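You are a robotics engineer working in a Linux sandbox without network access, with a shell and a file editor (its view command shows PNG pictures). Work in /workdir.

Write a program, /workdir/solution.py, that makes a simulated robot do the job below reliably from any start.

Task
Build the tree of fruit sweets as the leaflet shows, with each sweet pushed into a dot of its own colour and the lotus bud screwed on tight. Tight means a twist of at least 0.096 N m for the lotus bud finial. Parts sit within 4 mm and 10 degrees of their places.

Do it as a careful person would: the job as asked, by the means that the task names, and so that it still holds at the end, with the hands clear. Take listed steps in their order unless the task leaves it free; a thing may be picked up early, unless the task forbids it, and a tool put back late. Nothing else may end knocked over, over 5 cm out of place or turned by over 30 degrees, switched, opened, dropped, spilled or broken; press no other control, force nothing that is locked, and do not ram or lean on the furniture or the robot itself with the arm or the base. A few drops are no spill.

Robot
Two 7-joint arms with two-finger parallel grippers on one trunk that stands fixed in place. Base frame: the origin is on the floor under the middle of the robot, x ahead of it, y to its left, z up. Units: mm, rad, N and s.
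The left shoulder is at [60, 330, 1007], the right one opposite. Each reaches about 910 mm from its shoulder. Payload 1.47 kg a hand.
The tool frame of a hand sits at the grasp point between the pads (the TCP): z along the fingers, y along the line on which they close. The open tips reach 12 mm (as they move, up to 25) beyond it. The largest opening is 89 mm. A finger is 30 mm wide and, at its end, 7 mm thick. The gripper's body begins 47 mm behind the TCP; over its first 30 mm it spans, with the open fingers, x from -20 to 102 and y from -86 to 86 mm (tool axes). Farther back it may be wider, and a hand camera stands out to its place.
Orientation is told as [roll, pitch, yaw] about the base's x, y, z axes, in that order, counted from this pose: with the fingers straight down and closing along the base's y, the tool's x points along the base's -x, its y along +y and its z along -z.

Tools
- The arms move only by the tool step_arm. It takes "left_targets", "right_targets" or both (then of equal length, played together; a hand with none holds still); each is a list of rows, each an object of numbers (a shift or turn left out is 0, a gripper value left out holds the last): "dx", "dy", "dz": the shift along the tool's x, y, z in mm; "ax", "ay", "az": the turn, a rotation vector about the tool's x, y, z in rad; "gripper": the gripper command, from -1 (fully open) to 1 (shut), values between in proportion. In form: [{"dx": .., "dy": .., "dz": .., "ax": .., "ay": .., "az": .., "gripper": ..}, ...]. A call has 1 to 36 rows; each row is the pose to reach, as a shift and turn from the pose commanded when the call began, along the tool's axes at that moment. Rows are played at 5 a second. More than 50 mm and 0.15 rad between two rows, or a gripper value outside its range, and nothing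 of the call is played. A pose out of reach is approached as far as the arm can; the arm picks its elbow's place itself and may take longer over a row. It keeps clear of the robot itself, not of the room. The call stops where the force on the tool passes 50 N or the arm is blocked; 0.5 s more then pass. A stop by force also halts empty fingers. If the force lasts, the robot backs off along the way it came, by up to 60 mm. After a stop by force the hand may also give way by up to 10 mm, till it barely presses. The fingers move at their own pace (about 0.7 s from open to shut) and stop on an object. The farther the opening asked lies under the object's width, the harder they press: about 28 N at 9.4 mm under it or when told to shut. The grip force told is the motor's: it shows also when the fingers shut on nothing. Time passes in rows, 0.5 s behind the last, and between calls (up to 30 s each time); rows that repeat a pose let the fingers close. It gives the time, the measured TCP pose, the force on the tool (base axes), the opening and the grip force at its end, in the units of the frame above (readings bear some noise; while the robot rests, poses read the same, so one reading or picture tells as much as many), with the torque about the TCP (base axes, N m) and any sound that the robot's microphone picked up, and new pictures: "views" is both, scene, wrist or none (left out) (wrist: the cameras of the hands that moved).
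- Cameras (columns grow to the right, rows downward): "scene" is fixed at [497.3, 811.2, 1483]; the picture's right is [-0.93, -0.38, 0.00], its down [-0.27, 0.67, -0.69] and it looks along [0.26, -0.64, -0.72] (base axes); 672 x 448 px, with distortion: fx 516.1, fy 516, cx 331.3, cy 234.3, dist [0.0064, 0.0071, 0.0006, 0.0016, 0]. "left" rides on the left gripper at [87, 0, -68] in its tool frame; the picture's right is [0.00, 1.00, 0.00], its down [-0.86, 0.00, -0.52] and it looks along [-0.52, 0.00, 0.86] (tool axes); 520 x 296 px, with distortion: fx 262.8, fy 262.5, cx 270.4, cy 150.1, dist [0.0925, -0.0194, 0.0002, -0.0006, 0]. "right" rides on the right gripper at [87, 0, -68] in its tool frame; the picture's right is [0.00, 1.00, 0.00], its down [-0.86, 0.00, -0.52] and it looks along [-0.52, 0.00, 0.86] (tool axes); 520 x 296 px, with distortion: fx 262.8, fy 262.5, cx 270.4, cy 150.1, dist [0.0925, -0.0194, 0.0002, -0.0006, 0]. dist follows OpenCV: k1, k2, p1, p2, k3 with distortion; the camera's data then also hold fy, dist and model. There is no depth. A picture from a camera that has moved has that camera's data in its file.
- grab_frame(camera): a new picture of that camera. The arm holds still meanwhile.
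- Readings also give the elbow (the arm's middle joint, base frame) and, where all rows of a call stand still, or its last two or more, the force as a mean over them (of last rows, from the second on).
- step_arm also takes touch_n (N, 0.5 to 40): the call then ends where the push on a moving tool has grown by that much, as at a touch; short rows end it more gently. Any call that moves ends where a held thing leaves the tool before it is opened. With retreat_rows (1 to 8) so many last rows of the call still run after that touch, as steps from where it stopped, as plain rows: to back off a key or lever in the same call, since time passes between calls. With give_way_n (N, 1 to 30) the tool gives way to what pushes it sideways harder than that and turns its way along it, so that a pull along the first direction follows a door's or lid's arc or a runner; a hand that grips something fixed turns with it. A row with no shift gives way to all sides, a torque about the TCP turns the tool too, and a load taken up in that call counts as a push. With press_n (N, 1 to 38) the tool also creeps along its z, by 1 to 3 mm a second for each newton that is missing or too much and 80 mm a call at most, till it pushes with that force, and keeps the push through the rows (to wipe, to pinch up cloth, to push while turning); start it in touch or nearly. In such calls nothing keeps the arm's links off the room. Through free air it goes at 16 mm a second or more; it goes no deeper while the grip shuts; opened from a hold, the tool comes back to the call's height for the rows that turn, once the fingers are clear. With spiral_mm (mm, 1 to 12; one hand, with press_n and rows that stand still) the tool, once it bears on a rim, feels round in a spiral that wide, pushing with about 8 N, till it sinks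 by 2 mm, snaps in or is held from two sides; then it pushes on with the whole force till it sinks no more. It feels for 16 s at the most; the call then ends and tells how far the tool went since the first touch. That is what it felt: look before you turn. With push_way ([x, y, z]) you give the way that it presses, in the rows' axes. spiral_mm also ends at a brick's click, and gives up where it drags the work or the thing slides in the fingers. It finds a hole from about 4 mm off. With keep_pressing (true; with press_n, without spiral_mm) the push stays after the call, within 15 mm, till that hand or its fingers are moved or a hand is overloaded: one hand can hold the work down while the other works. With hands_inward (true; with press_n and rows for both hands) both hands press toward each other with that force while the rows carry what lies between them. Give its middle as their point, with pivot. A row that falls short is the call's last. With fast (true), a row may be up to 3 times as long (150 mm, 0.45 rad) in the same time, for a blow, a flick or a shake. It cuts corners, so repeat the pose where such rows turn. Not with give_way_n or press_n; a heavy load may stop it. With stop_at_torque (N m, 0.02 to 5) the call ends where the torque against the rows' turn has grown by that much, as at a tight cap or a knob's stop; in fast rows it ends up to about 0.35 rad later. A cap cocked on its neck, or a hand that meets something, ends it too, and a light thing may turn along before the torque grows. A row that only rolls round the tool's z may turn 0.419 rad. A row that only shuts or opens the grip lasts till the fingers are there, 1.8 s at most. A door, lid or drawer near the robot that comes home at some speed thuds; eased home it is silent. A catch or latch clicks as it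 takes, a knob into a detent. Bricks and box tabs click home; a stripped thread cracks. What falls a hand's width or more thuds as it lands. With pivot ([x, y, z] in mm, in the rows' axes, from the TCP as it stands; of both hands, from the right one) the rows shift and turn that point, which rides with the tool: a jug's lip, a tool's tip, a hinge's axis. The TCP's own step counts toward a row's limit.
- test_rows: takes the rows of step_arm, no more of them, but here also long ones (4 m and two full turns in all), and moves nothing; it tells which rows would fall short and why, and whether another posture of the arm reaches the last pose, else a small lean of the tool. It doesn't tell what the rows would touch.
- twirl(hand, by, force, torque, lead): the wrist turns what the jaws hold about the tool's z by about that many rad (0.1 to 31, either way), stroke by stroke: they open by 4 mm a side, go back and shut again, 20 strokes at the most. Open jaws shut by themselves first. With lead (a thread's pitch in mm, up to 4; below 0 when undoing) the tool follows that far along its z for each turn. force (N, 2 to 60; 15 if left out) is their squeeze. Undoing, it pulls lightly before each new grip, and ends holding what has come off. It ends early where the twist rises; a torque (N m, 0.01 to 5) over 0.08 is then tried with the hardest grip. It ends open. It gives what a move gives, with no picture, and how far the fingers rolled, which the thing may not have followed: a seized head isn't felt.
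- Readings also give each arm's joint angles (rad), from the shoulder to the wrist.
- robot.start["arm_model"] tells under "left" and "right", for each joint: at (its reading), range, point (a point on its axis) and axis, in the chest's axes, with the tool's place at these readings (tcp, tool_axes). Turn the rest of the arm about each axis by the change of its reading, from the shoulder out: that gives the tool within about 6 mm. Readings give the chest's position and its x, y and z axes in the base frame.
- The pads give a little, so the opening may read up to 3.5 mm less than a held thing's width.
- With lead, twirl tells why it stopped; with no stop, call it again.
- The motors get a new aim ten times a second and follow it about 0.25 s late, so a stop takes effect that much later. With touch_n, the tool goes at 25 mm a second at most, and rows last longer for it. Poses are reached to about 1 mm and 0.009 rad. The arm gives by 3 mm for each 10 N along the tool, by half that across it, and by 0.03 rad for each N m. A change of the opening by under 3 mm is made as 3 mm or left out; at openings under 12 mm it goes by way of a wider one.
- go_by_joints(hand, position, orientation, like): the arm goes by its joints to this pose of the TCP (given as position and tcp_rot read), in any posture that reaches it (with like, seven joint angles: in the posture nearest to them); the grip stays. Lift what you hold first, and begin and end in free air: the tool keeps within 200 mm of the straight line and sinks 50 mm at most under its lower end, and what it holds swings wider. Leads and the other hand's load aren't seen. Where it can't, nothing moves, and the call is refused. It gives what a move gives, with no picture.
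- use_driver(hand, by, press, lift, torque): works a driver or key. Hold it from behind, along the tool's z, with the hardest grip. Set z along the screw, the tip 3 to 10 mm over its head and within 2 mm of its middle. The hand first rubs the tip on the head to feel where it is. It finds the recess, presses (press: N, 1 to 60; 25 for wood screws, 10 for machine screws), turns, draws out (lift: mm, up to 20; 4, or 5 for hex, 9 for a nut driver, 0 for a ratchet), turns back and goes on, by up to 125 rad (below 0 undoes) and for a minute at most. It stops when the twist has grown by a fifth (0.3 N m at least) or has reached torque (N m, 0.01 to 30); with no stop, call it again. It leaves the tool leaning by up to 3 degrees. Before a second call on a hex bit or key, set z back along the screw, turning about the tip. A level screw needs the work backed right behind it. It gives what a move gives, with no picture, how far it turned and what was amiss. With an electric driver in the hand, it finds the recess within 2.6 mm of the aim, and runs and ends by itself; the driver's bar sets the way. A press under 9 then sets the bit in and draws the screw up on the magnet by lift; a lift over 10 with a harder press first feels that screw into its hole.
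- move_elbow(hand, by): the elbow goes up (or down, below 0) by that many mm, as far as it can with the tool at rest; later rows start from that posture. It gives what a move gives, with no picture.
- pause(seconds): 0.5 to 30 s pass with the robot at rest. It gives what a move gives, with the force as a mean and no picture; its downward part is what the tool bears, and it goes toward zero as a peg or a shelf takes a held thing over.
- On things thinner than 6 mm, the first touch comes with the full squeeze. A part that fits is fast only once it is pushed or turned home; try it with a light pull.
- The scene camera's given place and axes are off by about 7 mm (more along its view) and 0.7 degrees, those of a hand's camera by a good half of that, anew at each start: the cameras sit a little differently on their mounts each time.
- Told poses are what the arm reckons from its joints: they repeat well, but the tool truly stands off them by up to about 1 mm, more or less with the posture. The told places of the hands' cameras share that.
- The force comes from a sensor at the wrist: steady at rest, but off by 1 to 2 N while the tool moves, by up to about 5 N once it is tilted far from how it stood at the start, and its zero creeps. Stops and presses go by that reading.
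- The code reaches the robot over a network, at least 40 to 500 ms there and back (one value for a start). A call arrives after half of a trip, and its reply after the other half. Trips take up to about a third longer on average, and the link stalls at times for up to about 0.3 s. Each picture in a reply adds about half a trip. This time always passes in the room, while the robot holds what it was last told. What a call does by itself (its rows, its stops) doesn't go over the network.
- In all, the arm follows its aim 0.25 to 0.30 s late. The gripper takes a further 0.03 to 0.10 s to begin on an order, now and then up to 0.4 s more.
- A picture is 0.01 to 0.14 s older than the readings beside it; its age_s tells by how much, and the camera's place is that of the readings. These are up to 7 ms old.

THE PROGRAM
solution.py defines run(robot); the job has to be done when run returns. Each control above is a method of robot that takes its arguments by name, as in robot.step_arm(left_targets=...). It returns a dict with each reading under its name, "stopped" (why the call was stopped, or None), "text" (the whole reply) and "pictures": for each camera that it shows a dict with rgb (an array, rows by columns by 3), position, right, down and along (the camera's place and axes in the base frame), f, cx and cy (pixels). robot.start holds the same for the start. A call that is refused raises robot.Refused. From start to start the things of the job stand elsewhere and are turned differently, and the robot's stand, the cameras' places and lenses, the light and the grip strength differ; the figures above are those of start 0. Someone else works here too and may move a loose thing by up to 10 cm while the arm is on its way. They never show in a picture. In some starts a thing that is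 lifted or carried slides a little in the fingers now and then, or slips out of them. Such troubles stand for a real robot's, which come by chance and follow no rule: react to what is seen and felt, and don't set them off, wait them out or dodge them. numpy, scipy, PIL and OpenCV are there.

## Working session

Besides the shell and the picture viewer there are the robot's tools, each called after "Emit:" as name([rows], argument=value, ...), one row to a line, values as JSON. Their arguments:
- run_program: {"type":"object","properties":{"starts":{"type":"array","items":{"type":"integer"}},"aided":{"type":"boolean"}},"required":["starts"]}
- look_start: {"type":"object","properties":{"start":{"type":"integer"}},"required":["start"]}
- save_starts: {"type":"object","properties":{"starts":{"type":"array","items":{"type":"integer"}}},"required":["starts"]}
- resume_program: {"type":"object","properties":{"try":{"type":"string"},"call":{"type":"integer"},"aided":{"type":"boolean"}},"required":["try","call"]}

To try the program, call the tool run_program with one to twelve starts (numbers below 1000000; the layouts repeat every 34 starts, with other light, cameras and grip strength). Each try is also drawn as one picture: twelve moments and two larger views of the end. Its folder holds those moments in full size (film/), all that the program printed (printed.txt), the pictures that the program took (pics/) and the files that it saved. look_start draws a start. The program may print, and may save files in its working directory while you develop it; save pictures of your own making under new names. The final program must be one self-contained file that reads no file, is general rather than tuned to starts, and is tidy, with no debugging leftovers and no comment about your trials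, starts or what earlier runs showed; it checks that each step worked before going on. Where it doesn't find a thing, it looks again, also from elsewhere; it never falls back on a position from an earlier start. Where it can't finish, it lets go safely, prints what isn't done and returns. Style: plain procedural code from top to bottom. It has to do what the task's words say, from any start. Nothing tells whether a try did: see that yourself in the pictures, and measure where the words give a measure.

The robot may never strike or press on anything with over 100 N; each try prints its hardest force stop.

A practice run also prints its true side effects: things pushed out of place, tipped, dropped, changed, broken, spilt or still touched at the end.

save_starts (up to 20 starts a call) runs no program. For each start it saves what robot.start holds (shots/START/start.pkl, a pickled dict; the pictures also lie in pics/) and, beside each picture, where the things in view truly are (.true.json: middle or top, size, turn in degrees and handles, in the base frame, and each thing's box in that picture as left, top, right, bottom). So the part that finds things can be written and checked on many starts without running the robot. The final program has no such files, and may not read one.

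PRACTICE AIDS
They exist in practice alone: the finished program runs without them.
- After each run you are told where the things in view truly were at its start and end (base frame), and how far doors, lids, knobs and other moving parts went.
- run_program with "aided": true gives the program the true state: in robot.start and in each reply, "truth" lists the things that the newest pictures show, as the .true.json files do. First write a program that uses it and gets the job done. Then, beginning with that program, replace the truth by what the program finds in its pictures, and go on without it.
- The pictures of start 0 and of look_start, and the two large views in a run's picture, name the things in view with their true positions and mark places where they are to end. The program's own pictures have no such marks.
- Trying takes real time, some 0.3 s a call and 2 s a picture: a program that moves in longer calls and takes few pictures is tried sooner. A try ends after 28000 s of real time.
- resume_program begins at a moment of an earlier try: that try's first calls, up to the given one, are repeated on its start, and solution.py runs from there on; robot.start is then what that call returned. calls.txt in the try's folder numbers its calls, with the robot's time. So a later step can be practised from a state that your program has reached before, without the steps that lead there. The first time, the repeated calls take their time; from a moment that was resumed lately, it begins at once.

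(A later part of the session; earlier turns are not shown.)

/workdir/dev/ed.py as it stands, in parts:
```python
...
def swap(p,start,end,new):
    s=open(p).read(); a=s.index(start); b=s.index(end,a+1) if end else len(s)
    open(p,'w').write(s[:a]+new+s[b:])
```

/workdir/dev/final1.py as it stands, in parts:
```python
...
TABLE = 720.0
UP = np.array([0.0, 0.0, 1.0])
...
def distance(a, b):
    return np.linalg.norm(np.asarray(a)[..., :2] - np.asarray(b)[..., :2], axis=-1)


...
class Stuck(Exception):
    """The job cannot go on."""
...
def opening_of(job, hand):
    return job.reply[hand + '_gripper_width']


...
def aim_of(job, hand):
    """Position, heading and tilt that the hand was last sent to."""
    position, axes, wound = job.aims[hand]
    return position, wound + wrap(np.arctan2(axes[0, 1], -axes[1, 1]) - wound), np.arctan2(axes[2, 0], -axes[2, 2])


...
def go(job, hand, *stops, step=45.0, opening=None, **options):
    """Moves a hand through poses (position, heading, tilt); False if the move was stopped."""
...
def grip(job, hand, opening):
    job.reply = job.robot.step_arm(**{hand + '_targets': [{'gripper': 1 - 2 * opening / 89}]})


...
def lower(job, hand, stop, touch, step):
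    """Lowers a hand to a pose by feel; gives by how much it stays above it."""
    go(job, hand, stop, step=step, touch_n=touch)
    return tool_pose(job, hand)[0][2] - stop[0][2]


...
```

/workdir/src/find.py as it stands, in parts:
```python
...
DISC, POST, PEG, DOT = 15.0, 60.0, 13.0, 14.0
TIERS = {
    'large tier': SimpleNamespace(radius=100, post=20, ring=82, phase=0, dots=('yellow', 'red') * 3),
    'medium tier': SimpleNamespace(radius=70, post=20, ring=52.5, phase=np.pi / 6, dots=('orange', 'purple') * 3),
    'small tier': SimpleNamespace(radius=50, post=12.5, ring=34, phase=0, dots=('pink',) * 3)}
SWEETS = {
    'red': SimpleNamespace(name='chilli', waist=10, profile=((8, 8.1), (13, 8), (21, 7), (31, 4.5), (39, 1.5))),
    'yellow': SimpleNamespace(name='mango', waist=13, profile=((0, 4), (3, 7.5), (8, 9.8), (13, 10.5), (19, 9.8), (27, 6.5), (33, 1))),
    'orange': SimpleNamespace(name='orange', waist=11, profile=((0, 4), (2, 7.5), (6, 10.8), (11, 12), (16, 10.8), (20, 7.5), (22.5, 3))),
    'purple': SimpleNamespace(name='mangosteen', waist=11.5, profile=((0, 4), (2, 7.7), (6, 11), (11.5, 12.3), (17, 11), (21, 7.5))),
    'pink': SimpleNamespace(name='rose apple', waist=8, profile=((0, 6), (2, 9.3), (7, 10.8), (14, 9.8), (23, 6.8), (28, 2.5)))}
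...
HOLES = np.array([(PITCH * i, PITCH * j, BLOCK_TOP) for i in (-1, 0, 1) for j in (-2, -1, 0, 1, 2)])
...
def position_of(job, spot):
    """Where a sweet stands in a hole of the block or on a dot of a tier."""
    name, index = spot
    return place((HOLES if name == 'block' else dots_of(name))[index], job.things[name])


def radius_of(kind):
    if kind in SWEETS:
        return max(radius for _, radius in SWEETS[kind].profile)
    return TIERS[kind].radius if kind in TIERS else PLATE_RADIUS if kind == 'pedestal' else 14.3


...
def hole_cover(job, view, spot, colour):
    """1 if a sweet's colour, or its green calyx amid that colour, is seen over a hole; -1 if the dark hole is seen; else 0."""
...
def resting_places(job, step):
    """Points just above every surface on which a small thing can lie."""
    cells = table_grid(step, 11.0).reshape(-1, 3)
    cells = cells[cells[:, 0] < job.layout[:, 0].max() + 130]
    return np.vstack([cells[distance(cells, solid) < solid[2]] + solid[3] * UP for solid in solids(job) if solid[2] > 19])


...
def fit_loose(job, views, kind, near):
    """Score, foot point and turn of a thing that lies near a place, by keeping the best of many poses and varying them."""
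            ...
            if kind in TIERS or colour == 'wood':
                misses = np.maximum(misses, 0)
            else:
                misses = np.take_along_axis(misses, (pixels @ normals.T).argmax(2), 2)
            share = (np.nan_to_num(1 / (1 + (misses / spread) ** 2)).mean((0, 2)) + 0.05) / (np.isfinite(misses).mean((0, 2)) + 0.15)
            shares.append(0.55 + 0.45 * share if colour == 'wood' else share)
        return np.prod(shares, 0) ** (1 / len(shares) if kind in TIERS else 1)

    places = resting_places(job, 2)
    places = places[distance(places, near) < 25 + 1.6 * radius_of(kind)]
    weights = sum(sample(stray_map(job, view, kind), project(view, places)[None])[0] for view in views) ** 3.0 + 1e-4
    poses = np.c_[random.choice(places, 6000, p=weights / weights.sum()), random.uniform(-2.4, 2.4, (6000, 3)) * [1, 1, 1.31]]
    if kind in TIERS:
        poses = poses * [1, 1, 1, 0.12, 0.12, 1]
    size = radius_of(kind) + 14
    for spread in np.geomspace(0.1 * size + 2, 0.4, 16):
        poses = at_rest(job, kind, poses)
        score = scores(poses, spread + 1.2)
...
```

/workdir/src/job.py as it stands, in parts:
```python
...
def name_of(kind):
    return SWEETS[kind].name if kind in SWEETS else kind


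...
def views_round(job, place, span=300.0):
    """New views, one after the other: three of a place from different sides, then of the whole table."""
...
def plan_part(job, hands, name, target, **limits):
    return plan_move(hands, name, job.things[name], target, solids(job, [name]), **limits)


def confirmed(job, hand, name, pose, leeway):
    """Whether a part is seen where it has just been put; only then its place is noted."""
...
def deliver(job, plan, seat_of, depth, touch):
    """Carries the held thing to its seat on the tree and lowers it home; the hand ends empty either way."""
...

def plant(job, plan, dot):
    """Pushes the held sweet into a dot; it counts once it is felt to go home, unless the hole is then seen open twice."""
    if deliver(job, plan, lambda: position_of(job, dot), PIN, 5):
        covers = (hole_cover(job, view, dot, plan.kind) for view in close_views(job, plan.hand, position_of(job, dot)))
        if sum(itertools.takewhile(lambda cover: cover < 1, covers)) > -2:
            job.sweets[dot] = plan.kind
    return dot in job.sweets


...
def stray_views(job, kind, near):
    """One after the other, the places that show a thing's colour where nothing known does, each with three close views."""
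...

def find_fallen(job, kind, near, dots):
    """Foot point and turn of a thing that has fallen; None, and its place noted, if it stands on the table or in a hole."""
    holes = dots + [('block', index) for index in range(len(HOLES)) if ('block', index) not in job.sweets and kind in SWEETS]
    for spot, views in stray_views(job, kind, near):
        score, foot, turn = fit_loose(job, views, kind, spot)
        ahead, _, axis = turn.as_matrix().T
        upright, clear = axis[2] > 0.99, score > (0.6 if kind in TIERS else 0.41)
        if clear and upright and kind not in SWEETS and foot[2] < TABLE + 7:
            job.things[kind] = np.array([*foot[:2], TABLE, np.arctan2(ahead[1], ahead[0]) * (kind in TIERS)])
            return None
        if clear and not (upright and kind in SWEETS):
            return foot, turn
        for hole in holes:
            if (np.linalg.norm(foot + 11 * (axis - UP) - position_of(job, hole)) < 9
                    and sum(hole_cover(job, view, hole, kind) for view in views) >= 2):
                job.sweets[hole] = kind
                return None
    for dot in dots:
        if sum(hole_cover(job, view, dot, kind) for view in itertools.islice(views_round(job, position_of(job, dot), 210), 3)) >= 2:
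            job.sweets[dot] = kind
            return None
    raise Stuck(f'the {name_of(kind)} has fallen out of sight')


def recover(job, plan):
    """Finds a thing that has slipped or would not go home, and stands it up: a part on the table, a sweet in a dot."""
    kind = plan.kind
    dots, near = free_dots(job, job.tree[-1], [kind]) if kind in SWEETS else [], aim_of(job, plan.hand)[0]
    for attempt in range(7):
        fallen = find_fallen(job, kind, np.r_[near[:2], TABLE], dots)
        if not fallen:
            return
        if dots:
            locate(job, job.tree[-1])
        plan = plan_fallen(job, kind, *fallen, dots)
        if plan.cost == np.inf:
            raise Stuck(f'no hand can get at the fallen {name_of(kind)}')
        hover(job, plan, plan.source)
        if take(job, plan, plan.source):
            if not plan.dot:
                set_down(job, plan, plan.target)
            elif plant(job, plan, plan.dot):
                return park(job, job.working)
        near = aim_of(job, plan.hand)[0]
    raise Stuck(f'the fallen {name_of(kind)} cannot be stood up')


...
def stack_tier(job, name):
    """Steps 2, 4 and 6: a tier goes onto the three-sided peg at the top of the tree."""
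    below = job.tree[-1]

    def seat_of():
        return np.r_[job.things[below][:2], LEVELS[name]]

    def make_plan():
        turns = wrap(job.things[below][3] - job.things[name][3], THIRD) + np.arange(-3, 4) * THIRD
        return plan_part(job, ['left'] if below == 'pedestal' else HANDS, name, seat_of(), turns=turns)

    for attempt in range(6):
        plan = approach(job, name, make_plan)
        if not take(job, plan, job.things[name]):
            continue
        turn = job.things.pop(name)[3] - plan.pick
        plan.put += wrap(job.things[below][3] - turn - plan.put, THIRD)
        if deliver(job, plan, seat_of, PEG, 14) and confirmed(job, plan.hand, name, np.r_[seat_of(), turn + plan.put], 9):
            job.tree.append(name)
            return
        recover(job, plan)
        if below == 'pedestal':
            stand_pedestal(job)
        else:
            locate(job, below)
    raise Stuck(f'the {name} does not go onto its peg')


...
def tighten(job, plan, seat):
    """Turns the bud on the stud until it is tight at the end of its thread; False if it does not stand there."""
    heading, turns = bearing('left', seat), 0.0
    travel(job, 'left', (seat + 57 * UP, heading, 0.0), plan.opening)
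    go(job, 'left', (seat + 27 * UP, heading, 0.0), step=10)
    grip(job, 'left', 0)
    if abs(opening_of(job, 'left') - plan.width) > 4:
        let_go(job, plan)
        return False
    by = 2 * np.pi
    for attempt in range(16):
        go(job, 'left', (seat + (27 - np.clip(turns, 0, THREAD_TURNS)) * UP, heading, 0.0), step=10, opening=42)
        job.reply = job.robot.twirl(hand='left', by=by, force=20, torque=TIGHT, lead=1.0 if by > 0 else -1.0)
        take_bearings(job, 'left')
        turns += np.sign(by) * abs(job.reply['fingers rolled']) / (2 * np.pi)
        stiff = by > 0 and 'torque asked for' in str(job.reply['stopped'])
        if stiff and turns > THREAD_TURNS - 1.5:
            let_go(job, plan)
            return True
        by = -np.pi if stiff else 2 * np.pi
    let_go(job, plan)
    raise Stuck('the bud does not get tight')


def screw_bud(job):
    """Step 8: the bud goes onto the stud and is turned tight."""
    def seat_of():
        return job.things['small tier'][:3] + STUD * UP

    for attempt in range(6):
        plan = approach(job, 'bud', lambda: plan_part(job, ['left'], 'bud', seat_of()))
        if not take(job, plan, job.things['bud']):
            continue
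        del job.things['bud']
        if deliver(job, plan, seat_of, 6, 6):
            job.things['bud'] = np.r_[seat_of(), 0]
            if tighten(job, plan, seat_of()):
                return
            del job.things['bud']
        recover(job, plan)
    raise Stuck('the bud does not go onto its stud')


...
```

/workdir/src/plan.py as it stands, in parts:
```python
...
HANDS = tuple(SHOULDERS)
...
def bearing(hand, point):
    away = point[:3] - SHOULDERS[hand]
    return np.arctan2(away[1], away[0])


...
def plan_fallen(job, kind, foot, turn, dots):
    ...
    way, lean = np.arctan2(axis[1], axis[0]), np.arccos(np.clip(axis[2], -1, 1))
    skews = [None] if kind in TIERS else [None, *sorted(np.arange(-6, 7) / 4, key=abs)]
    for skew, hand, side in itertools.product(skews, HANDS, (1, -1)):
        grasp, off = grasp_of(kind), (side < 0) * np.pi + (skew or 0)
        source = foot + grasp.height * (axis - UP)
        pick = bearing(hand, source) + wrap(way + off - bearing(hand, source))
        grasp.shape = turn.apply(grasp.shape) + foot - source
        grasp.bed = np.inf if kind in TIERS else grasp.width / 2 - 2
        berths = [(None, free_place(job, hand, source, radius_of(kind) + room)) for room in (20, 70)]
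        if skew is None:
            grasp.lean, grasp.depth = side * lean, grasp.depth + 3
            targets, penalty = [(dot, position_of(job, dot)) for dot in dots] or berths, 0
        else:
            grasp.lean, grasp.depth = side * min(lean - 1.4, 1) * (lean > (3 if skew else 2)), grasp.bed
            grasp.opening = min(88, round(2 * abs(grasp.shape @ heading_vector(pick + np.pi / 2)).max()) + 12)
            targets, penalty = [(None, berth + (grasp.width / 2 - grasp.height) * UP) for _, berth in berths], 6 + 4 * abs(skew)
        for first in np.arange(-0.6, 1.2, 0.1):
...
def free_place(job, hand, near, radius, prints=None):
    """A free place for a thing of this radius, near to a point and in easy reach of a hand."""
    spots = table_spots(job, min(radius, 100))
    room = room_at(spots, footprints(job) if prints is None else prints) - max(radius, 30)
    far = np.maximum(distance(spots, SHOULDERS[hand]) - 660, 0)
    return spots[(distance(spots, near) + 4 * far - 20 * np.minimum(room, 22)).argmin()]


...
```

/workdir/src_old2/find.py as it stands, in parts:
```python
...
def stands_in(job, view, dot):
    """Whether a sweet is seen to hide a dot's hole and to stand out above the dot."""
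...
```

```bash
cd /workdir; python - <<'E'
import sys
sys.path.insert(0,'dev'); from ed import *
sub('src/find.py',"places = resting_places(job, 2)\n","places = resting_places(job, 5 if kind in TIERS else 2)\n")
sub('src/plan.py',"berths = [(None, free_place(job, hand, source, radius_of(kind) + room)) for room in (20, 70)]",
 "berths = [(None, free_place(job, 'left' if kind == 'large tier' else hand, source, radius_of(kind) + room)) for room in (20, 70)]")
p='src/job.py'
swap(p,'def find_fallen(','def recover(','''def stands_in(job, views, hole, kind):
    """Notes a sweet as standing in a hole if two views show it there."""
    if sum(hole_cover(job, view, hole, kind) > 0 for view in views) >= 2:
        job.sweets[hole] = kind
    return hole in job.sweets


def find_fallen(job, kind, near, dots):
    """Foot point and turn of a thing that has fallen; None, and its place noted, if it stands on the table or in a hole."""
    holes = dots + [('block', index) for index in range(len(HOLES)) if ('block', index) not in job.sweets and kind in SWEETS]
    for spot, views in stray_views(job, kind, near):
        score, foot, turn = fit_loose(job, views, kind, spot)
        ahead, _, axis = turn.as_matrix().T
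        upright, clear = axis[2] > 0.99, score > (0.6 if kind in TIERS else 0.41)
        if clear and upright and kind not in SWEETS and foot[2] < TABLE + 7:
            job.things[kind] = np.array([*foot[:2], TABLE, np.arctan2(ahead[1], ahead[0]) * (kind in TIERS)])
            return None
        if clear and not (upright and kind in SWEETS):
            return foot, turn
        if any(np.linalg.norm(foot + 11 * (axis - UP) - position_of(job, hole)) < 9 and stands_in(job, views, hole, kind) for hole in holes):
            return None
    if any(stands_in(job, itertools.islice(views_round(job, position_of(job, dot), 210), 3), dot, kind) for dot in dots):
        return None
    raise Stuck(f'the {name_of(kind)} has fallen out of sight')


''')
sub(p,'''def plant(job, plan, dot):''','''def left_over(job, plan, seat):
    """Whether the load left the hand right over its seat, so that it may have dropped into it."""
    return distance(aim_of(job, plan.hand)[0], seat) < 30


def plant(job, plan, dot):''')
sub(p,'''        if deliver(job, plan, seat_of, PEG, 14) and confirmed(job, plan.hand, name, np.r_[seat_of(), turn + plan.put], 9):
''','''        leeway = 9 if deliver(job, plan, seat_of, PEG, 14) else 3
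        if left_over(job, plan, seat_of()) and confirmed(job, plan.hand, name, np.r_[seat_of(), turn + plan.put], leeway):
''')
sub(p,"lambda: plan_part(job, ['left'], 'bud', seat_of()))","lambda: plan_part(job, HANDS, 'bud', seat_of()))")
sub(p,'''        if deliver(job, plan, seat_of, 6, 6):
''','''        if deliver(job, plan, seat_of, 6, 6) or left_over(job, plan, seat_of()):
''')
sub(p,'''    go(job, 'left', (seat + 27 * UP, heading, 0.0), step=10)
    grip(job, 'left', 0)
    if abs(opening_of(job, 'left') - plan.width) > 4:
''','''    if lower(job, 'left', (seat + 27 * UP, heading, 0.0), 5, 5) < 3:
        grip(job, 'left', 0)
    if abs(opening_of(job, 'left') - plan.width) > 4:
''')
sub(p,'''    heading, turns = bearing('left', seat), 0.0
''','''    plan.hand, heading, turns = 'left', bearing('left', seat), 0.0
''')
E
sed -n '/^def tighten/,/^def run/p' src/job.py; grep -n "sample(" src/*.py | cut -c1-170
```

```text
def tighten(job, plan, seat):
    """Turns the bud on the stud until it is tight at the end of its thread; False if it does not stand there."""
    plan.hand, heading, turns = 'left', bearing('left', seat), 0.0
    travel(job, 'left', (seat + 57 * UP, heading, 0.0), plan.opening)
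    if lower(job, 'left', (seat + 27 * UP, heading, 0.0), 5, 5) < 3:
        grip(job, 'left', 0)
    if abs(opening_of(job, 'left') - plan.width) > 4:
        let_go(job, plan)
        return False
    by = 2 * np.pi
    for attempt in range(16):
        go(job, 'left', (seat + (27 - np.clip(turns, 0, THREAD_TURNS)) * UP, heading, 0.0), step=10, opening=42)
        job.reply = job.robot.twirl(hand='left', by=by, force=20, torque=TIGHT, lead=1.0 if by > 0 else -1.0)
        take_bearings(job, 'left')
        turns += np.sign(by) * abs(job.reply['fingers rolled']) / (2 * np.pi)
        stiff = by > 0 and 'torque asked for' in str(job.reply['stopped'])
        if stiff and turns > THREAD_TURNS - 1.5:
            let_go(job, plan)
            return True
        by = -np.pi if stiff else 2 * np.pi
    let_go(job, plan)
    raise Stuck('the bud does not get tight')


def screw_bud(job):
    """Step 8: the bud goes onto the stud and is turned tight."""
    def seat_of():
        return job.things['small tier'][:3] + STUD * UP

    for attempt in range(6):
        plan = approach(job, 'bud', lambda: plan_part(job, HANDS, 'bud', seat_of()))
        if not take(job, plan, job.things['bud']):
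            continue
        del job.things['bud']
        if deliver(job, plan, seat_of, 6, 6) or left_over(job, plan, seat_of()):
            job.things['bud'] = np.r_[seat_of(), 0]
            if tighten(job, plan, seat_of()):
                return
            del job.things['bud']
        recover(job, plan)
    raise Stuck('the bud does not go onto its stud')


def run(robot):
src/find.py:75:    maps = [np.pad(sample(view.masks[colour], project(view, grid + points[0, 2] * UP)), 50)
src/find.py:158:        inner, outer = (sample(brightness, project(view, edge - depth * heading_vector(turn))) for depth in (3.7, 5.6))
src/find.py:167:    return np.stack([sample(view.masks[colour], pixels).mean(1) for colour in SWEETS], 1)
src/find.py:182:    own, green, around = (sample(view.masks[its], pixels).mean() for its, pixels in ((colour, hole), ('green', hole), (colour, rim)))
src/find.py:183:    inner, outer = (np.median(sample(view.rgb, pixels).max(-1)) for pixels in (hole, rim))
src/find.py:287:            misses = np.array([np.where(sample(cover, its) > cloud[..., 2] + 14, np.nan, sample(gap, its, np.nan))
src/find.py:299:    weights = sum(sample(stray_map(job, view, kind), project(view, places)[None])[0] for view in views) ** 3.0 + 1e-4
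src/job.py:246:            shown = sample(strays, project(view, places)[None])[0]
src/vision.py:74:def sample(image, pixels, outside=0.0):
src/vision.py:84:    colours = sample(picture['rgb'], project(camera(picture, np.zeros(6)), table_grid(10)[5:40])).reshape(-1, 3)
src/vision.py:132:        profiles = sample(field, rim[:, None] + shift + steps[:, None] * normals[:, None], np.nan)
```

```bash
cd /workdir && ls && wc -l src/*.py && cat dev/build.py && ls dev
```

```text
dev
pics
runs
shots
solution.py
src
src_old1
src_old2
src_old3
src_old4
start0
v
  310 src/find.py
  479 src/job.py
  258 src/motion.py
  228 src/plan.py
  147 src/vision.py
 1422 total
import sys,os
parts=[open('/workdir/src/vision.py').read().rstrip('\n')]
for n in('find','plan','motion','job'):
    parts.append(open(f'/workdir/src/{n}.py').read().split('#--\n',1)[1].rstrip('\n'))
s='\n\n\n'.join(parts)+'\n'
for f in sys.argv[1:]: s+=open(f'/workdir/dev/{f}.py').read()
open('/workdir/solution.py','w').write(s);compile(s,'solution.py','exec')
base.py
build.py
cal0.pkl
cam.py
camstat.py
coarse.pkl
col.py
col2.py
colours.pkl
corr0.npy
d1.py
d2.py
data.py
dr.py
drop.py
ds1.py
ds1v.py
ds2.py
e1.py
e2.py
e3.py
e4.py
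e5.py
e6.py
ed.py
ev2.py
ev3.py
expo.py
final1.py
hh.py
inject.py
jl.py
lp.py
m1.py
m2.py
m3.py
m4.py
m5.py
m6.py
m7.py
m8.py
m9.py
mont.py
sh.py
sl.py
st.py
sv.py
t1.py
t10.py
t11.py
t12.py
t13.py
t2.py
t3.py
t4.py
t5.py
t6.py
t7.py
t8.py
t9.py
tilt.py
tr.py
tries.py
wrap.py
```

```bash
cd /workdir && cat src/job.py
```

```text
from motion import *
#--
# ---- The steps of the job

LEVELS = {name: TABLE + PLATE_HEIGHT + POST * index for index, name in enumerate(TIERS)}
GOOD_MATCH = 0.6
STUD, THREAD_TURNS, TIGHT = POST + 6.7, 6.0, 0.15


def name_of(kind):
    return SWEETS[kind].name if kind in SWEETS else kind


def spot_thing(job, view, name):
    """Score and rough pose of a thing anywhere in a view."""
    pattern, turns = pattern_of(job, name)
    known = job.things.get(name, np.array([0, 0, TABLE, 0]))
    allowed = None
    if name == 'bud':
        prints = footprints(job, ['bud'])
        allowed = lambda grid: np.float32(room_at(grid, prints) > 8)
    score, pose = best_match(view, pattern, known[2], turns, allowed)
    if pose is not None and name != 'block':
        pose[3] = known[3] + (wrap(pose[3] - known[3], THIRD) if name in TIERS else 0)
    return score, pose


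def note_pose(job, name, pose):
    """Takes a thing's new pose; the parts of the tree move together."""
    old = job.things[name].copy()
    for part in job.tree if name in job.tree else [name]:
        job.things[part] = job.things[part] + (pose - old) * [1, 1, 0, 1]


def view_of(job, hand, target, turn, tilt, span=300.0):
    """A view of a place from a hand that stands well above it, turned so far from the way in which its arm points."""
    heading = bearing(hand, target) + turn
    stop = within_reach(hand, target[:3] - attitude(heading, tilt) @ (CAMERA_PLACE + span * CAMERA_AXIS), heading, tilt)
    for attempt in range(2):
        stop = within_reach(hand, *raised(stop, max(0, safe_height(job, stop, 30) - stop[0][2])))
    if job.holding:
        haul(job, stop)
    else:
        travel(job, hand, stop, 89)
    return look(job, hand)


def views_round(job, place, span=300.0):
    """New views, one after the other: three of a place from different sides, then of the whole table."""
    hand = job.holding.hand if job.holding else HANDS[int(place[1] < 0)]
    inward = np.sign(-SHOULDERS[hand][1])
    for turn, tilt in ((0.0, 0.45), (-1.3 * inward, 0.1), (1.3 * inward, 0.1)):
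        yield view_of(job, hand, place, turn, tilt, span)
    yield look(job, 'scene')
    for y in (550, 300, 50, -200):
        if not job.holding:
            yield view_of(job, HANDS[y < 0], np.array([700.0, y, TABLE]), 0.0, 0.5, 420)


def close_views(job, hand, place):
    """The hand's present view, and then up to three more of a place."""
    return itertools.chain([look(job, hand)], itertools.islice(views_round(job, place), 3))


def locate(job, name):
    """Finds a thing that is not seen where it was thought to be, and measures it."""
    for view in views_round(job, job.things[name]):
        if view.fixed:
            score, pose = spot_thing(job, view, name)
            if score < GOOD_MATCH:
                continue
            note_pose(job, name, pose)
            view = next(views_round(job, pose))
        if measured_in(job, view, name):
            return
    raise Stuck(f'the {name} is nowhere to be seen')


def measured_in(job, view, name):
    """Takes a thing's exact pose from a view; False if it is not clearly seen there."""
    pose, clear = measure(job, view, name, job.things[name])
    if not clear:
        score, rough = spot_thing(job, view, name)
        if score > GOOD_MATCH:
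            pose, clear = measure(job, view, name, rough)
    if clear:
        note_pose(job, name, pose)
    return clear


def unmoved(job, name, old):
    return distance(job.things[name], old) < 10 and abs(wrap(job.things[name][3] - old[3])) < 0.1


def tell_sweets(job, views):
    """Notes the colour of the sweet in each hole of the block, and gives the view that showed them."""
    for view in itertools.chain(views, views_round(job, job.things['block'])):
        pose = spot_thing(job, view, 'block')[1]
        votes = sweet_colours(view, pose)
        ranked = np.sort(votes)
        if (np.bincount(votes.argmax(1), minlength=len(SWEETS)) == 3).all() and (ranked[:, -1] > 0.12 + 1.3 * ranked[:, -2]).all():
            job.things['block'] = pose
            job.sweets = {('block', index): list(SWEETS)[kind] for index, kind in enumerate(votes.argmax(1))}
            return view
    raise Stuck('the sweets in the block cannot be told apart')


def survey(job):
    """Finds every part and sweet; what only the far scene camera shows is measured again from close by."""
    views, sources = [view_from(job, name, job.robot.start['pictures'][name]) for name in (*HANDS, 'scene')], {}
    for hand in HANDS:
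        park(job, hand)
    for name in ('pedestal', *TIERS, 'block', 'bud'):
        found, fresh = [(*spot_thing(job, view, name), view) for view in views], views_round(job, np.array([700.0, 200.0, TABLE]))
        while max(score for score, _, _ in found) < GOOD_MATCH:
            views.append(next(fresh, None))
            if views[-1] is None:
                raise Stuck(f'the {name} is nowhere to be seen')
            found.append((*spot_thing(job, views[-1], name), views[-1]))
        _, job.things[name], sources[name] = max(found, key=lambda match: match[0] + 0.15 * (not match[2].fixed))
    sources['block'] = tell_sweets(job, [sources['block'], *views])
    for name in sorted(sources, key=lambda name: job.things[name][1]):
        if sources[name].fixed:
            locate(job, name)
    job.layout = footprints(job)


def calibrate(job, hand):
    """Finds how a hand's camera sits on its mount by turning the hand over the large tier's dots."""
    name = 'large tier'
    for attempt in range(3):
        centre = job.things[name][:3]
        position = within_reach(hand, centre + (150 + 30 * attempt) * UP - 25 * heading_vector(bearing(hand, centre)), 0.0, 0.0)[0]
        pictures = []
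        for turn in (2.4, 1.2, 0.0, -1.2):
            travel(job, hand, (position, bearing(hand, position) - turn * np.sign(SHOULDERS[hand][1]), 0.0), 89)
            pictures.append(look(job, hand).picture)
        seen = []
        for picture, part in itertools.product(pictures, TIERS):
            view = view_from(job, hand, picture)
            score, pose = spot_thing(job, view, part)
            if score > 0.3 and distance(pose, job.things[part]) < 45:
                pose = measure(job, view, part, pose)[0]
                seen += [(picture, part, point, pixel) for point, pixel in sightings(job, view, part, pose, 4)]
        parts = sorted({part for _, part, _, _ in seen})

        def unpack(x):
            return x[:6] * [5, 5, 5, 0.008, 0.008, 0.008], {
                part: job.things[part] + np.insert(x[6 + 3 * k:9 + 3 * k], 2, 0) * [40, 40, 0, 0.5] for k, part in enumerate(parts)}

        def errors(x):
            mount, poses = unpack(x)
            views = {id(picture): camera(picture, mount) for picture in pictures}
            return np.r_[np.ravel([project(views[id(picture)], place(point, poses[part])) - pixel
                                   for picture, part, point, pixel in seen]), 0.4 * x]

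        fit = least_squares(errors, np.zeros(6 + 3 * len(parts)), loss='soft_l1', f_scale=0.6)
        good = np.hypot(*fit.fun[:2 * len(seen)].reshape(-1, 2).T) < 2
        if len({id(mark[0]) for mark, fits in zip(seen, good) if fits}) >= 3 and good.sum() >= 9 and good.mean() > 0.85:
            job.mounts[hand], poses = unpack(fit.x)
            for part, pose in poses.items():
                note_pose(job, part, pose)
            return
        locate(job, name)
    raise Stuck(f'the {hand} camera cannot be calibrated')


def approach(job, name, make_plan):
    """Brings the open hand over a thing, planning anew whenever it turns out to stand elsewhere."""
    checked = False
    for attempt in range(6):
        plan, old = make_plan(), job.things[name].copy()
        if plan.cost < np.inf:
            hover(job, plan, position_of(job, plan.hole) if name == 'block' else old)
            plan.view = look(job, plan.hand)
            seen = measured_in(job, plan.view, name)
            if (seen or checked) and unmoved(job, name, old):
                return plan
            if seen:
                continue
        elif checked:
            break
        locate(job, name)
        checked = True
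    raise Stuck(f'no hand can get at the {name}')


def plan_part(job, hands, name, target, **limits):
    return plan_move(hands, name, job.things[name], target, solids(job, [name]), **limits)


def confirmed(job, hand, name, pose, leeway):
    """Whether a part is seen where it has just been put; only then its place is noted."""
    job.things[name] = pose.copy()
    if any(measured_in(job, view, name) for view in close_views(job, hand, pose)) and distance(job.things[name], pose) < leeway:
        return True
    del job.things[name]
    return False


def deliver(job, plan, seat_of, depth, touch):
    """Carries the held thing to its seat on the tree and lowers it home; the hand ends empty either way."""
    top, old = job.tree[-1], job.things[job.tree[-1]].copy()
    arrived = haul(job, raised(tool_at(plan, seat_of(), plan.put), plan.hover))
    if arrived and plan.kind not in TIERS and plan.tilt < 1:
        seen = measured_in(job, look(job, plan.hand), top)
        if not seen:
            locate(job, top)
        if not (seen and unmoved(job, top, old)):
            arrived = haul(job, raised(tool_at(plan, seat_of(), plan.put), plan.hover))
    home = arrived and settle(job, plan, seat_of(), depth, touch)
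    if job.holding and not home:
        put_away(job)
    else:
        let_go(job, plan)
    return home


def left_over(job, plan, seat):
    """Whether the load left the hand right over its seat, so that it may have dropped into it."""
    return distance(aim_of(job, plan.hand)[0], seat) < 30


def plant(job, plan, dot):
    """Pushes the held sweet into a dot; it counts once it is felt to go home, unless the hole is then seen open twice."""
    if deliver(job, plan, lambda: position_of(job, dot), PIN, 5):
        covers = (hole_cover(job, view, dot, plan.kind) for view in close_views(job, plan.hand, position_of(job, dot)))
        if sum(itertools.takewhile(lambda cover: cover < 1, covers)) > -2:
            job.sweets[dot] = plan.kind
    return dot in job.sweets


def free_dots(job, name, colours=SWEETS):
    return [(name, index) for index, colour in enumerate(TIERS[name].dots) if colour in colours and (name, index) not in job.sweets]


def stray_views(job, kind, near):
    """One after the other, the places that show a thing's colour where nothing known does, each with three close views."""
    places = resting_places(job, 6)
    for view in views_round(job, near):
        for name in [*job.tree[1:][-1:], 'block']:
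            if not view.fixed and well_in_view(view, job.things[name][:3], 50):
                measured_in(job, view, name)
        strays = stray_map(job, view, kind)
        for attempt in range(2):
            shown = sample(strays, project(view, places)[None])[0]
            if shown.max() < 0.4:
                break
            spot = places[(np.minimum(shown, 0.8) - 0.001 * np.linalg.norm(places - view.origin, axis=1)).argmax()]
            yield spot, list(itertools.islice(views_round(job, spot, 190 + 1.6 * radius_of(kind)), 3))
            places = places[np.linalg.norm(project(view, places) - project(view, spot), axis=1) > 25]


def stands_in(job, views, hole, kind):
    """Notes a sweet as standing in a hole if two views show it there."""
    if sum(hole_cover(job, view, hole, kind) > 0 for view in views) >= 2:
        job.sweets[hole] = kind
    return hole in job.sweets


def find_fallen(job, kind, near, dots):
    """Foot point and turn of a thing that has fallen; None, and its place noted, if it stands on the table or in a hole."""
    holes = dots + [('block', index) for index in range(len(HOLES)) if ('block', index) not in job.sweets and kind in SWEETS]
    for spot, views in stray_views(job, kind, near):
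        score, foot, turn = fit_loose(job, views, kind, spot)
        ahead, _, axis = turn.as_matrix().T
        upright, clear = axis[2] > 0.99, score > (0.6 if kind in TIERS else 0.41)
        if clear and upright and kind not in SWEETS and foot[2] < TABLE + 7:
            job.things[kind] = np.array([*foot[:2], TABLE, np.arctan2(ahead[1], ahead[0]) * (kind in TIERS)])
            return None
        if clear and not (upright and kind in SWEETS):
            return foot, turn
        if any(np.linalg.norm(foot + 11 * (axis - UP) - position_of(job, hole)) < 9 and stands_in(job, views, hole, kind) for hole in holes):
            return None
    if any(stands_in(job, itertools.islice(views_round(job, position_of(job, dot), 210), 3), dot, kind) for dot in dots):
        return None
    raise Stuck(f'the {name_of(kind)} has fallen out of sight')


def recover(job, plan):
    """Finds a thing that has slipped or would not go home, and stands it up: a part on the table, a sweet in a dot."""
    kind = plan.kind
    dots, near = free_dots(job, job.tree[-1], [kind]) if kind in SWEETS else [], aim_of(job, plan.hand)[0]
    for attempt in range(7):
        fallen = find_fallen(job, kind, np.r_[near[:2], TABLE], dots)
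        if not fallen:
            return
        if dots:
            locate(job, job.tree[-1])
        plan = plan_fallen(job, kind, *fallen, dots)
        if plan.cost == np.inf:
            raise Stuck(f'no hand can get at the fallen {name_of(kind)}')
        hover(job, plan, plan.source)
        if take(job, plan, plan.source):
            if not plan.dot:
                set_down(job, plan, plan.target)
            elif plant(job, plan, plan.dot):
                return park(job, job.working)
        near = aim_of(job, plan.hand)[0]
    raise Stuck(f'the fallen {name_of(kind)} cannot be stood up')


def move_aside(job, name, site):
    """Stands the small tier or the bud out of the way of the pedestal and of the tree."""
    way = [(*point[:2], PLATE_RADIUS) for point in np.linspace(site, job.things['pedestal'][:3], 8)] + [(*site[:2], 100)]
    berth = free_place(job, 'left', job.things[name], radius_of(name), np.vstack([footprints(job, [name]), way]))
    plan = approach(job, name, lambda: plan_part(job, ['left'], name, berth))
    if take(job, plan, job.things[name]):
        pose = job.things.pop(name)
        set_down(job, plan, berth)
        if not confirmed(job, 'left', name, np.r_[berth, pose[3] + plan.put - plan.pick], np.inf):
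            recover(job, plan)


def approach_peg(job, site):
    """Brings the open hand over the pedestal's peg, square to one of its sides."""
    def make_plan():
        sides = job.things['pedestal'][3] + np.pi / 6 + np.arange(-6, 7) * np.pi / 3
        return plan_part(job, ['left'], 'pedestal', site, picks=sides, turns=np.zeros(1))

    for attempt in range(4):
        plan = approach(job, 'pedestal', make_plan)
        pose = job.things['pedestal']
        turn, clear = peg_turn(plan.view, pose)
        if clear < 0.25:
            turn, clear = peg_turn(view_of(job, 'left', pose[:3] + PLATE_HEIGHT * UP, attempt - 1.0, 0.3, 200), pose)
        change = wrap(turn - pose[3], THIRD) * (clear > 0.25)
        pose[3] += change
        if clear > 0.25 and abs(change) < 0.12:
            plan.pick += change
            hover(job, plan, pose)
            return plan
    raise Stuck("the pedestal's peg cannot be made out")


def stand_pedestal(job):
    """Step 1: the pedestal is slid to where both arms can work on it."""
    job.tree = []
    for attempt in range(8):
        site = choose_site(job)
        in_the_way = [name for name, need in BERTHS.items() if distance(site, job.things[name]) < need - 10]
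        if in_the_way and attempt < 5:
            move_aside(job, in_the_way[0], site)
            continue
        plan = approach_peg(job, site)
        pose = job.things['pedestal']
        if distance(pose, site) < 14:
            job.tree = ['pedestal']
            return
        if take(job, plan, pose):
            way = pose[:3], choose_route(job, plan, pose[:3], site), site
            go(job, 'left', *[tool_at(plan, np.r_[foot[:2], TABLE + 2], plan.pick) for foot in way], step=12)
            pose[:2] = (aim_of(job, 'left')[0] - tool_at(plan, np.zeros(3), plan.pick)[0])[:2]
            let_go(job, plan)
    raise Stuck('the pedestal does not get to its place')


def stack_tier(job, name):
    """Steps 2, 4 and 6: a tier goes onto the three-sided peg at the top of the tree."""
    below = job.tree[-1]

    def seat_of():
        return np.r_[job.things[below][:2], LEVELS[name]]

    def make_plan():
        turns = wrap(job.things[below][3] - job.things[name][3], THIRD) + np.arange(-3, 4) * THIRD
        return plan_part(job, ['left'] if below == 'pedestal' else HANDS, name, seat_of(), turns=turns)

    for attempt in range(6):
        plan = approach(job, name, make_plan)
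        if not take(job, plan, job.things[name]):
            continue
        turn = job.things.pop(name)[3] - plan.pick
        plan.put += wrap(job.things[below][3] - turn - plan.put, THIRD)
        leeway = 9 if deliver(job, plan, seat_of, PEG, 14) else 3
        if left_over(job, plan, seat_of()) and confirmed(job, plan.hand, name, np.r_[seat_of(), turn + plan.put], leeway):
            job.tree.append(name)
            return
        recover(job, plan)
        if below == 'pedestal':
            stand_pedestal(job)
        else:
            locate(job, below)
    raise Stuck(f'the {name} does not go onto its peg')


def plan_sweet(job, dot):
    """The best way to bring any sweet of the dot's colour to it."""
    colour, plans = TIERS[dot[0]].dots[dot[1]], []
    for hole in [spot for spot, its in job.sweets.items() if its == colour and spot[0] == 'block']:
        plans.append(plan_move(HANDS, colour, position_of(job, hole), position_of(job, dot), solids(job, [hole])))
        plans[-1].hole = hole
    return min(plans, key=lambda plan: plan.cost)


def fill_tier(job, name):
    """Steps 3, 5 and 7: a sweet goes into each dot of its colour, last into those that are easiest to get at."""
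    for attempt in range(len(TIERS[name].dots) + 8):
        dots = free_dots(job, name)
        if not dots:
            return
        dot = max(dots, key=lambda dot: distance(position_of(job, dot), SHOULDERS['right']))
        plan = approach(job, 'block', lambda: plan_sweet(job, dot))
        if take(job, plan, position_of(job, plan.hole)):
            del job.sweets[plan.hole]
            if not plant(job, plan, dot):
                recover(job, plan)
    raise Stuck(f'the sweets do not go into the {name}')


def tighten(job, plan, seat):
    """Turns the bud on the stud until it is tight at the end of its thread; False if it does not stand there."""
    plan.hand, heading, turns = 'left', bearing('left', seat), 0.0
    travel(job, 'left', (seat + 57 * UP, heading, 0.0), plan.opening)
    if lower(job, 'left', (seat + 27 * UP, heading, 0.0), 5, 5) < 3:
        grip(job, 'left', 0)
    if abs(opening_of(job, 'left') - plan.width) > 4:
        let_go(job, plan)
        return False
    by = 2 * np.pi
    for attempt in range(16):
        go(job, 'left', (seat + (27 - np.clip(turns, 0, THREAD_TURNS)) * UP, heading, 0.0), step=10, opening=42)
        job.reply = job.robot.twirl(hand='left', by=by, force=20, torque=TIGHT, lead=1.0 if by > 0 else -1.0)
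        take_bearings(job, 'left')
        turns += np.sign(by) * abs(job.reply['fingers rolled']) / (2 * np.pi)
        stiff = by > 0 and 'torque asked for' in str(job.reply['stopped'])
        if stiff and turns > THREAD_TURNS - 1.5:
            let_go(job, plan)
            return True
        by = -np.pi if stiff else 2 * np.pi
    let_go(job, plan)
    raise Stuck('the bud does not get tight')


def screw_bud(job):
    """Step 8: the bud goes onto the stud and is turned tight."""
    def seat_of():
        return job.things['small tier'][:3] + STUD * UP

    for attempt in range(6):
        plan = approach(job, 'bud', lambda: plan_part(job, HANDS, 'bud', seat_of()))
        if not take(job, plan, job.things['bud']):
            continue
        del job.things['bud']
        if deliver(job, plan, seat_of, 6, 6) or left_over(job, plan, seat_of()):
            job.things['bud'] = np.r_[seat_of(), 0]
            if tighten(job, plan, seat_of()):
                return
            del job.things['bud']
        recover(job, plan)
    raise Stuck('the bud does not go onto its stud')


def run(robot):
    job = SimpleNamespace(robot=robot, reply=robot.start, things={}, sweets={}, tree=[], aims={}, holding=None, working=None,
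                          mounts={name: np.zeros(6) for name in robot.start['pictures']},
                          whites={name: table_white(picture) for name, picture in robot.start['pictures'].items()})
    for hand in HANDS:
        take_bearings(job, hand)
    try:
        survey(job)
        calibrate(job, 'left')
        stand_pedestal(job)
        for name in TIERS:
            stack_tier(job, name)
            if name == 'large tier':
                calibrate(job, 'right')
            fill_tier(job, name)
        screw_bud(job)
        print('Done: the tree is built and the bud is tight.')
    except (Stuck, robot.Refused) as trouble:
        missing = [name for name in TIERS if name not in job.tree] + ['the tightened bud']
        print(f'Not done: {trouble}. Missing from the tree: {", ".join(missing)} and',
              sum(len(free_dots(job, name)) for name in TIERS), 'sweets.')
    with contextlib.suppress(robot.Refused):
        if job.holding:
            put_away(job)
        if job.working:
            park(job, job.working)
```

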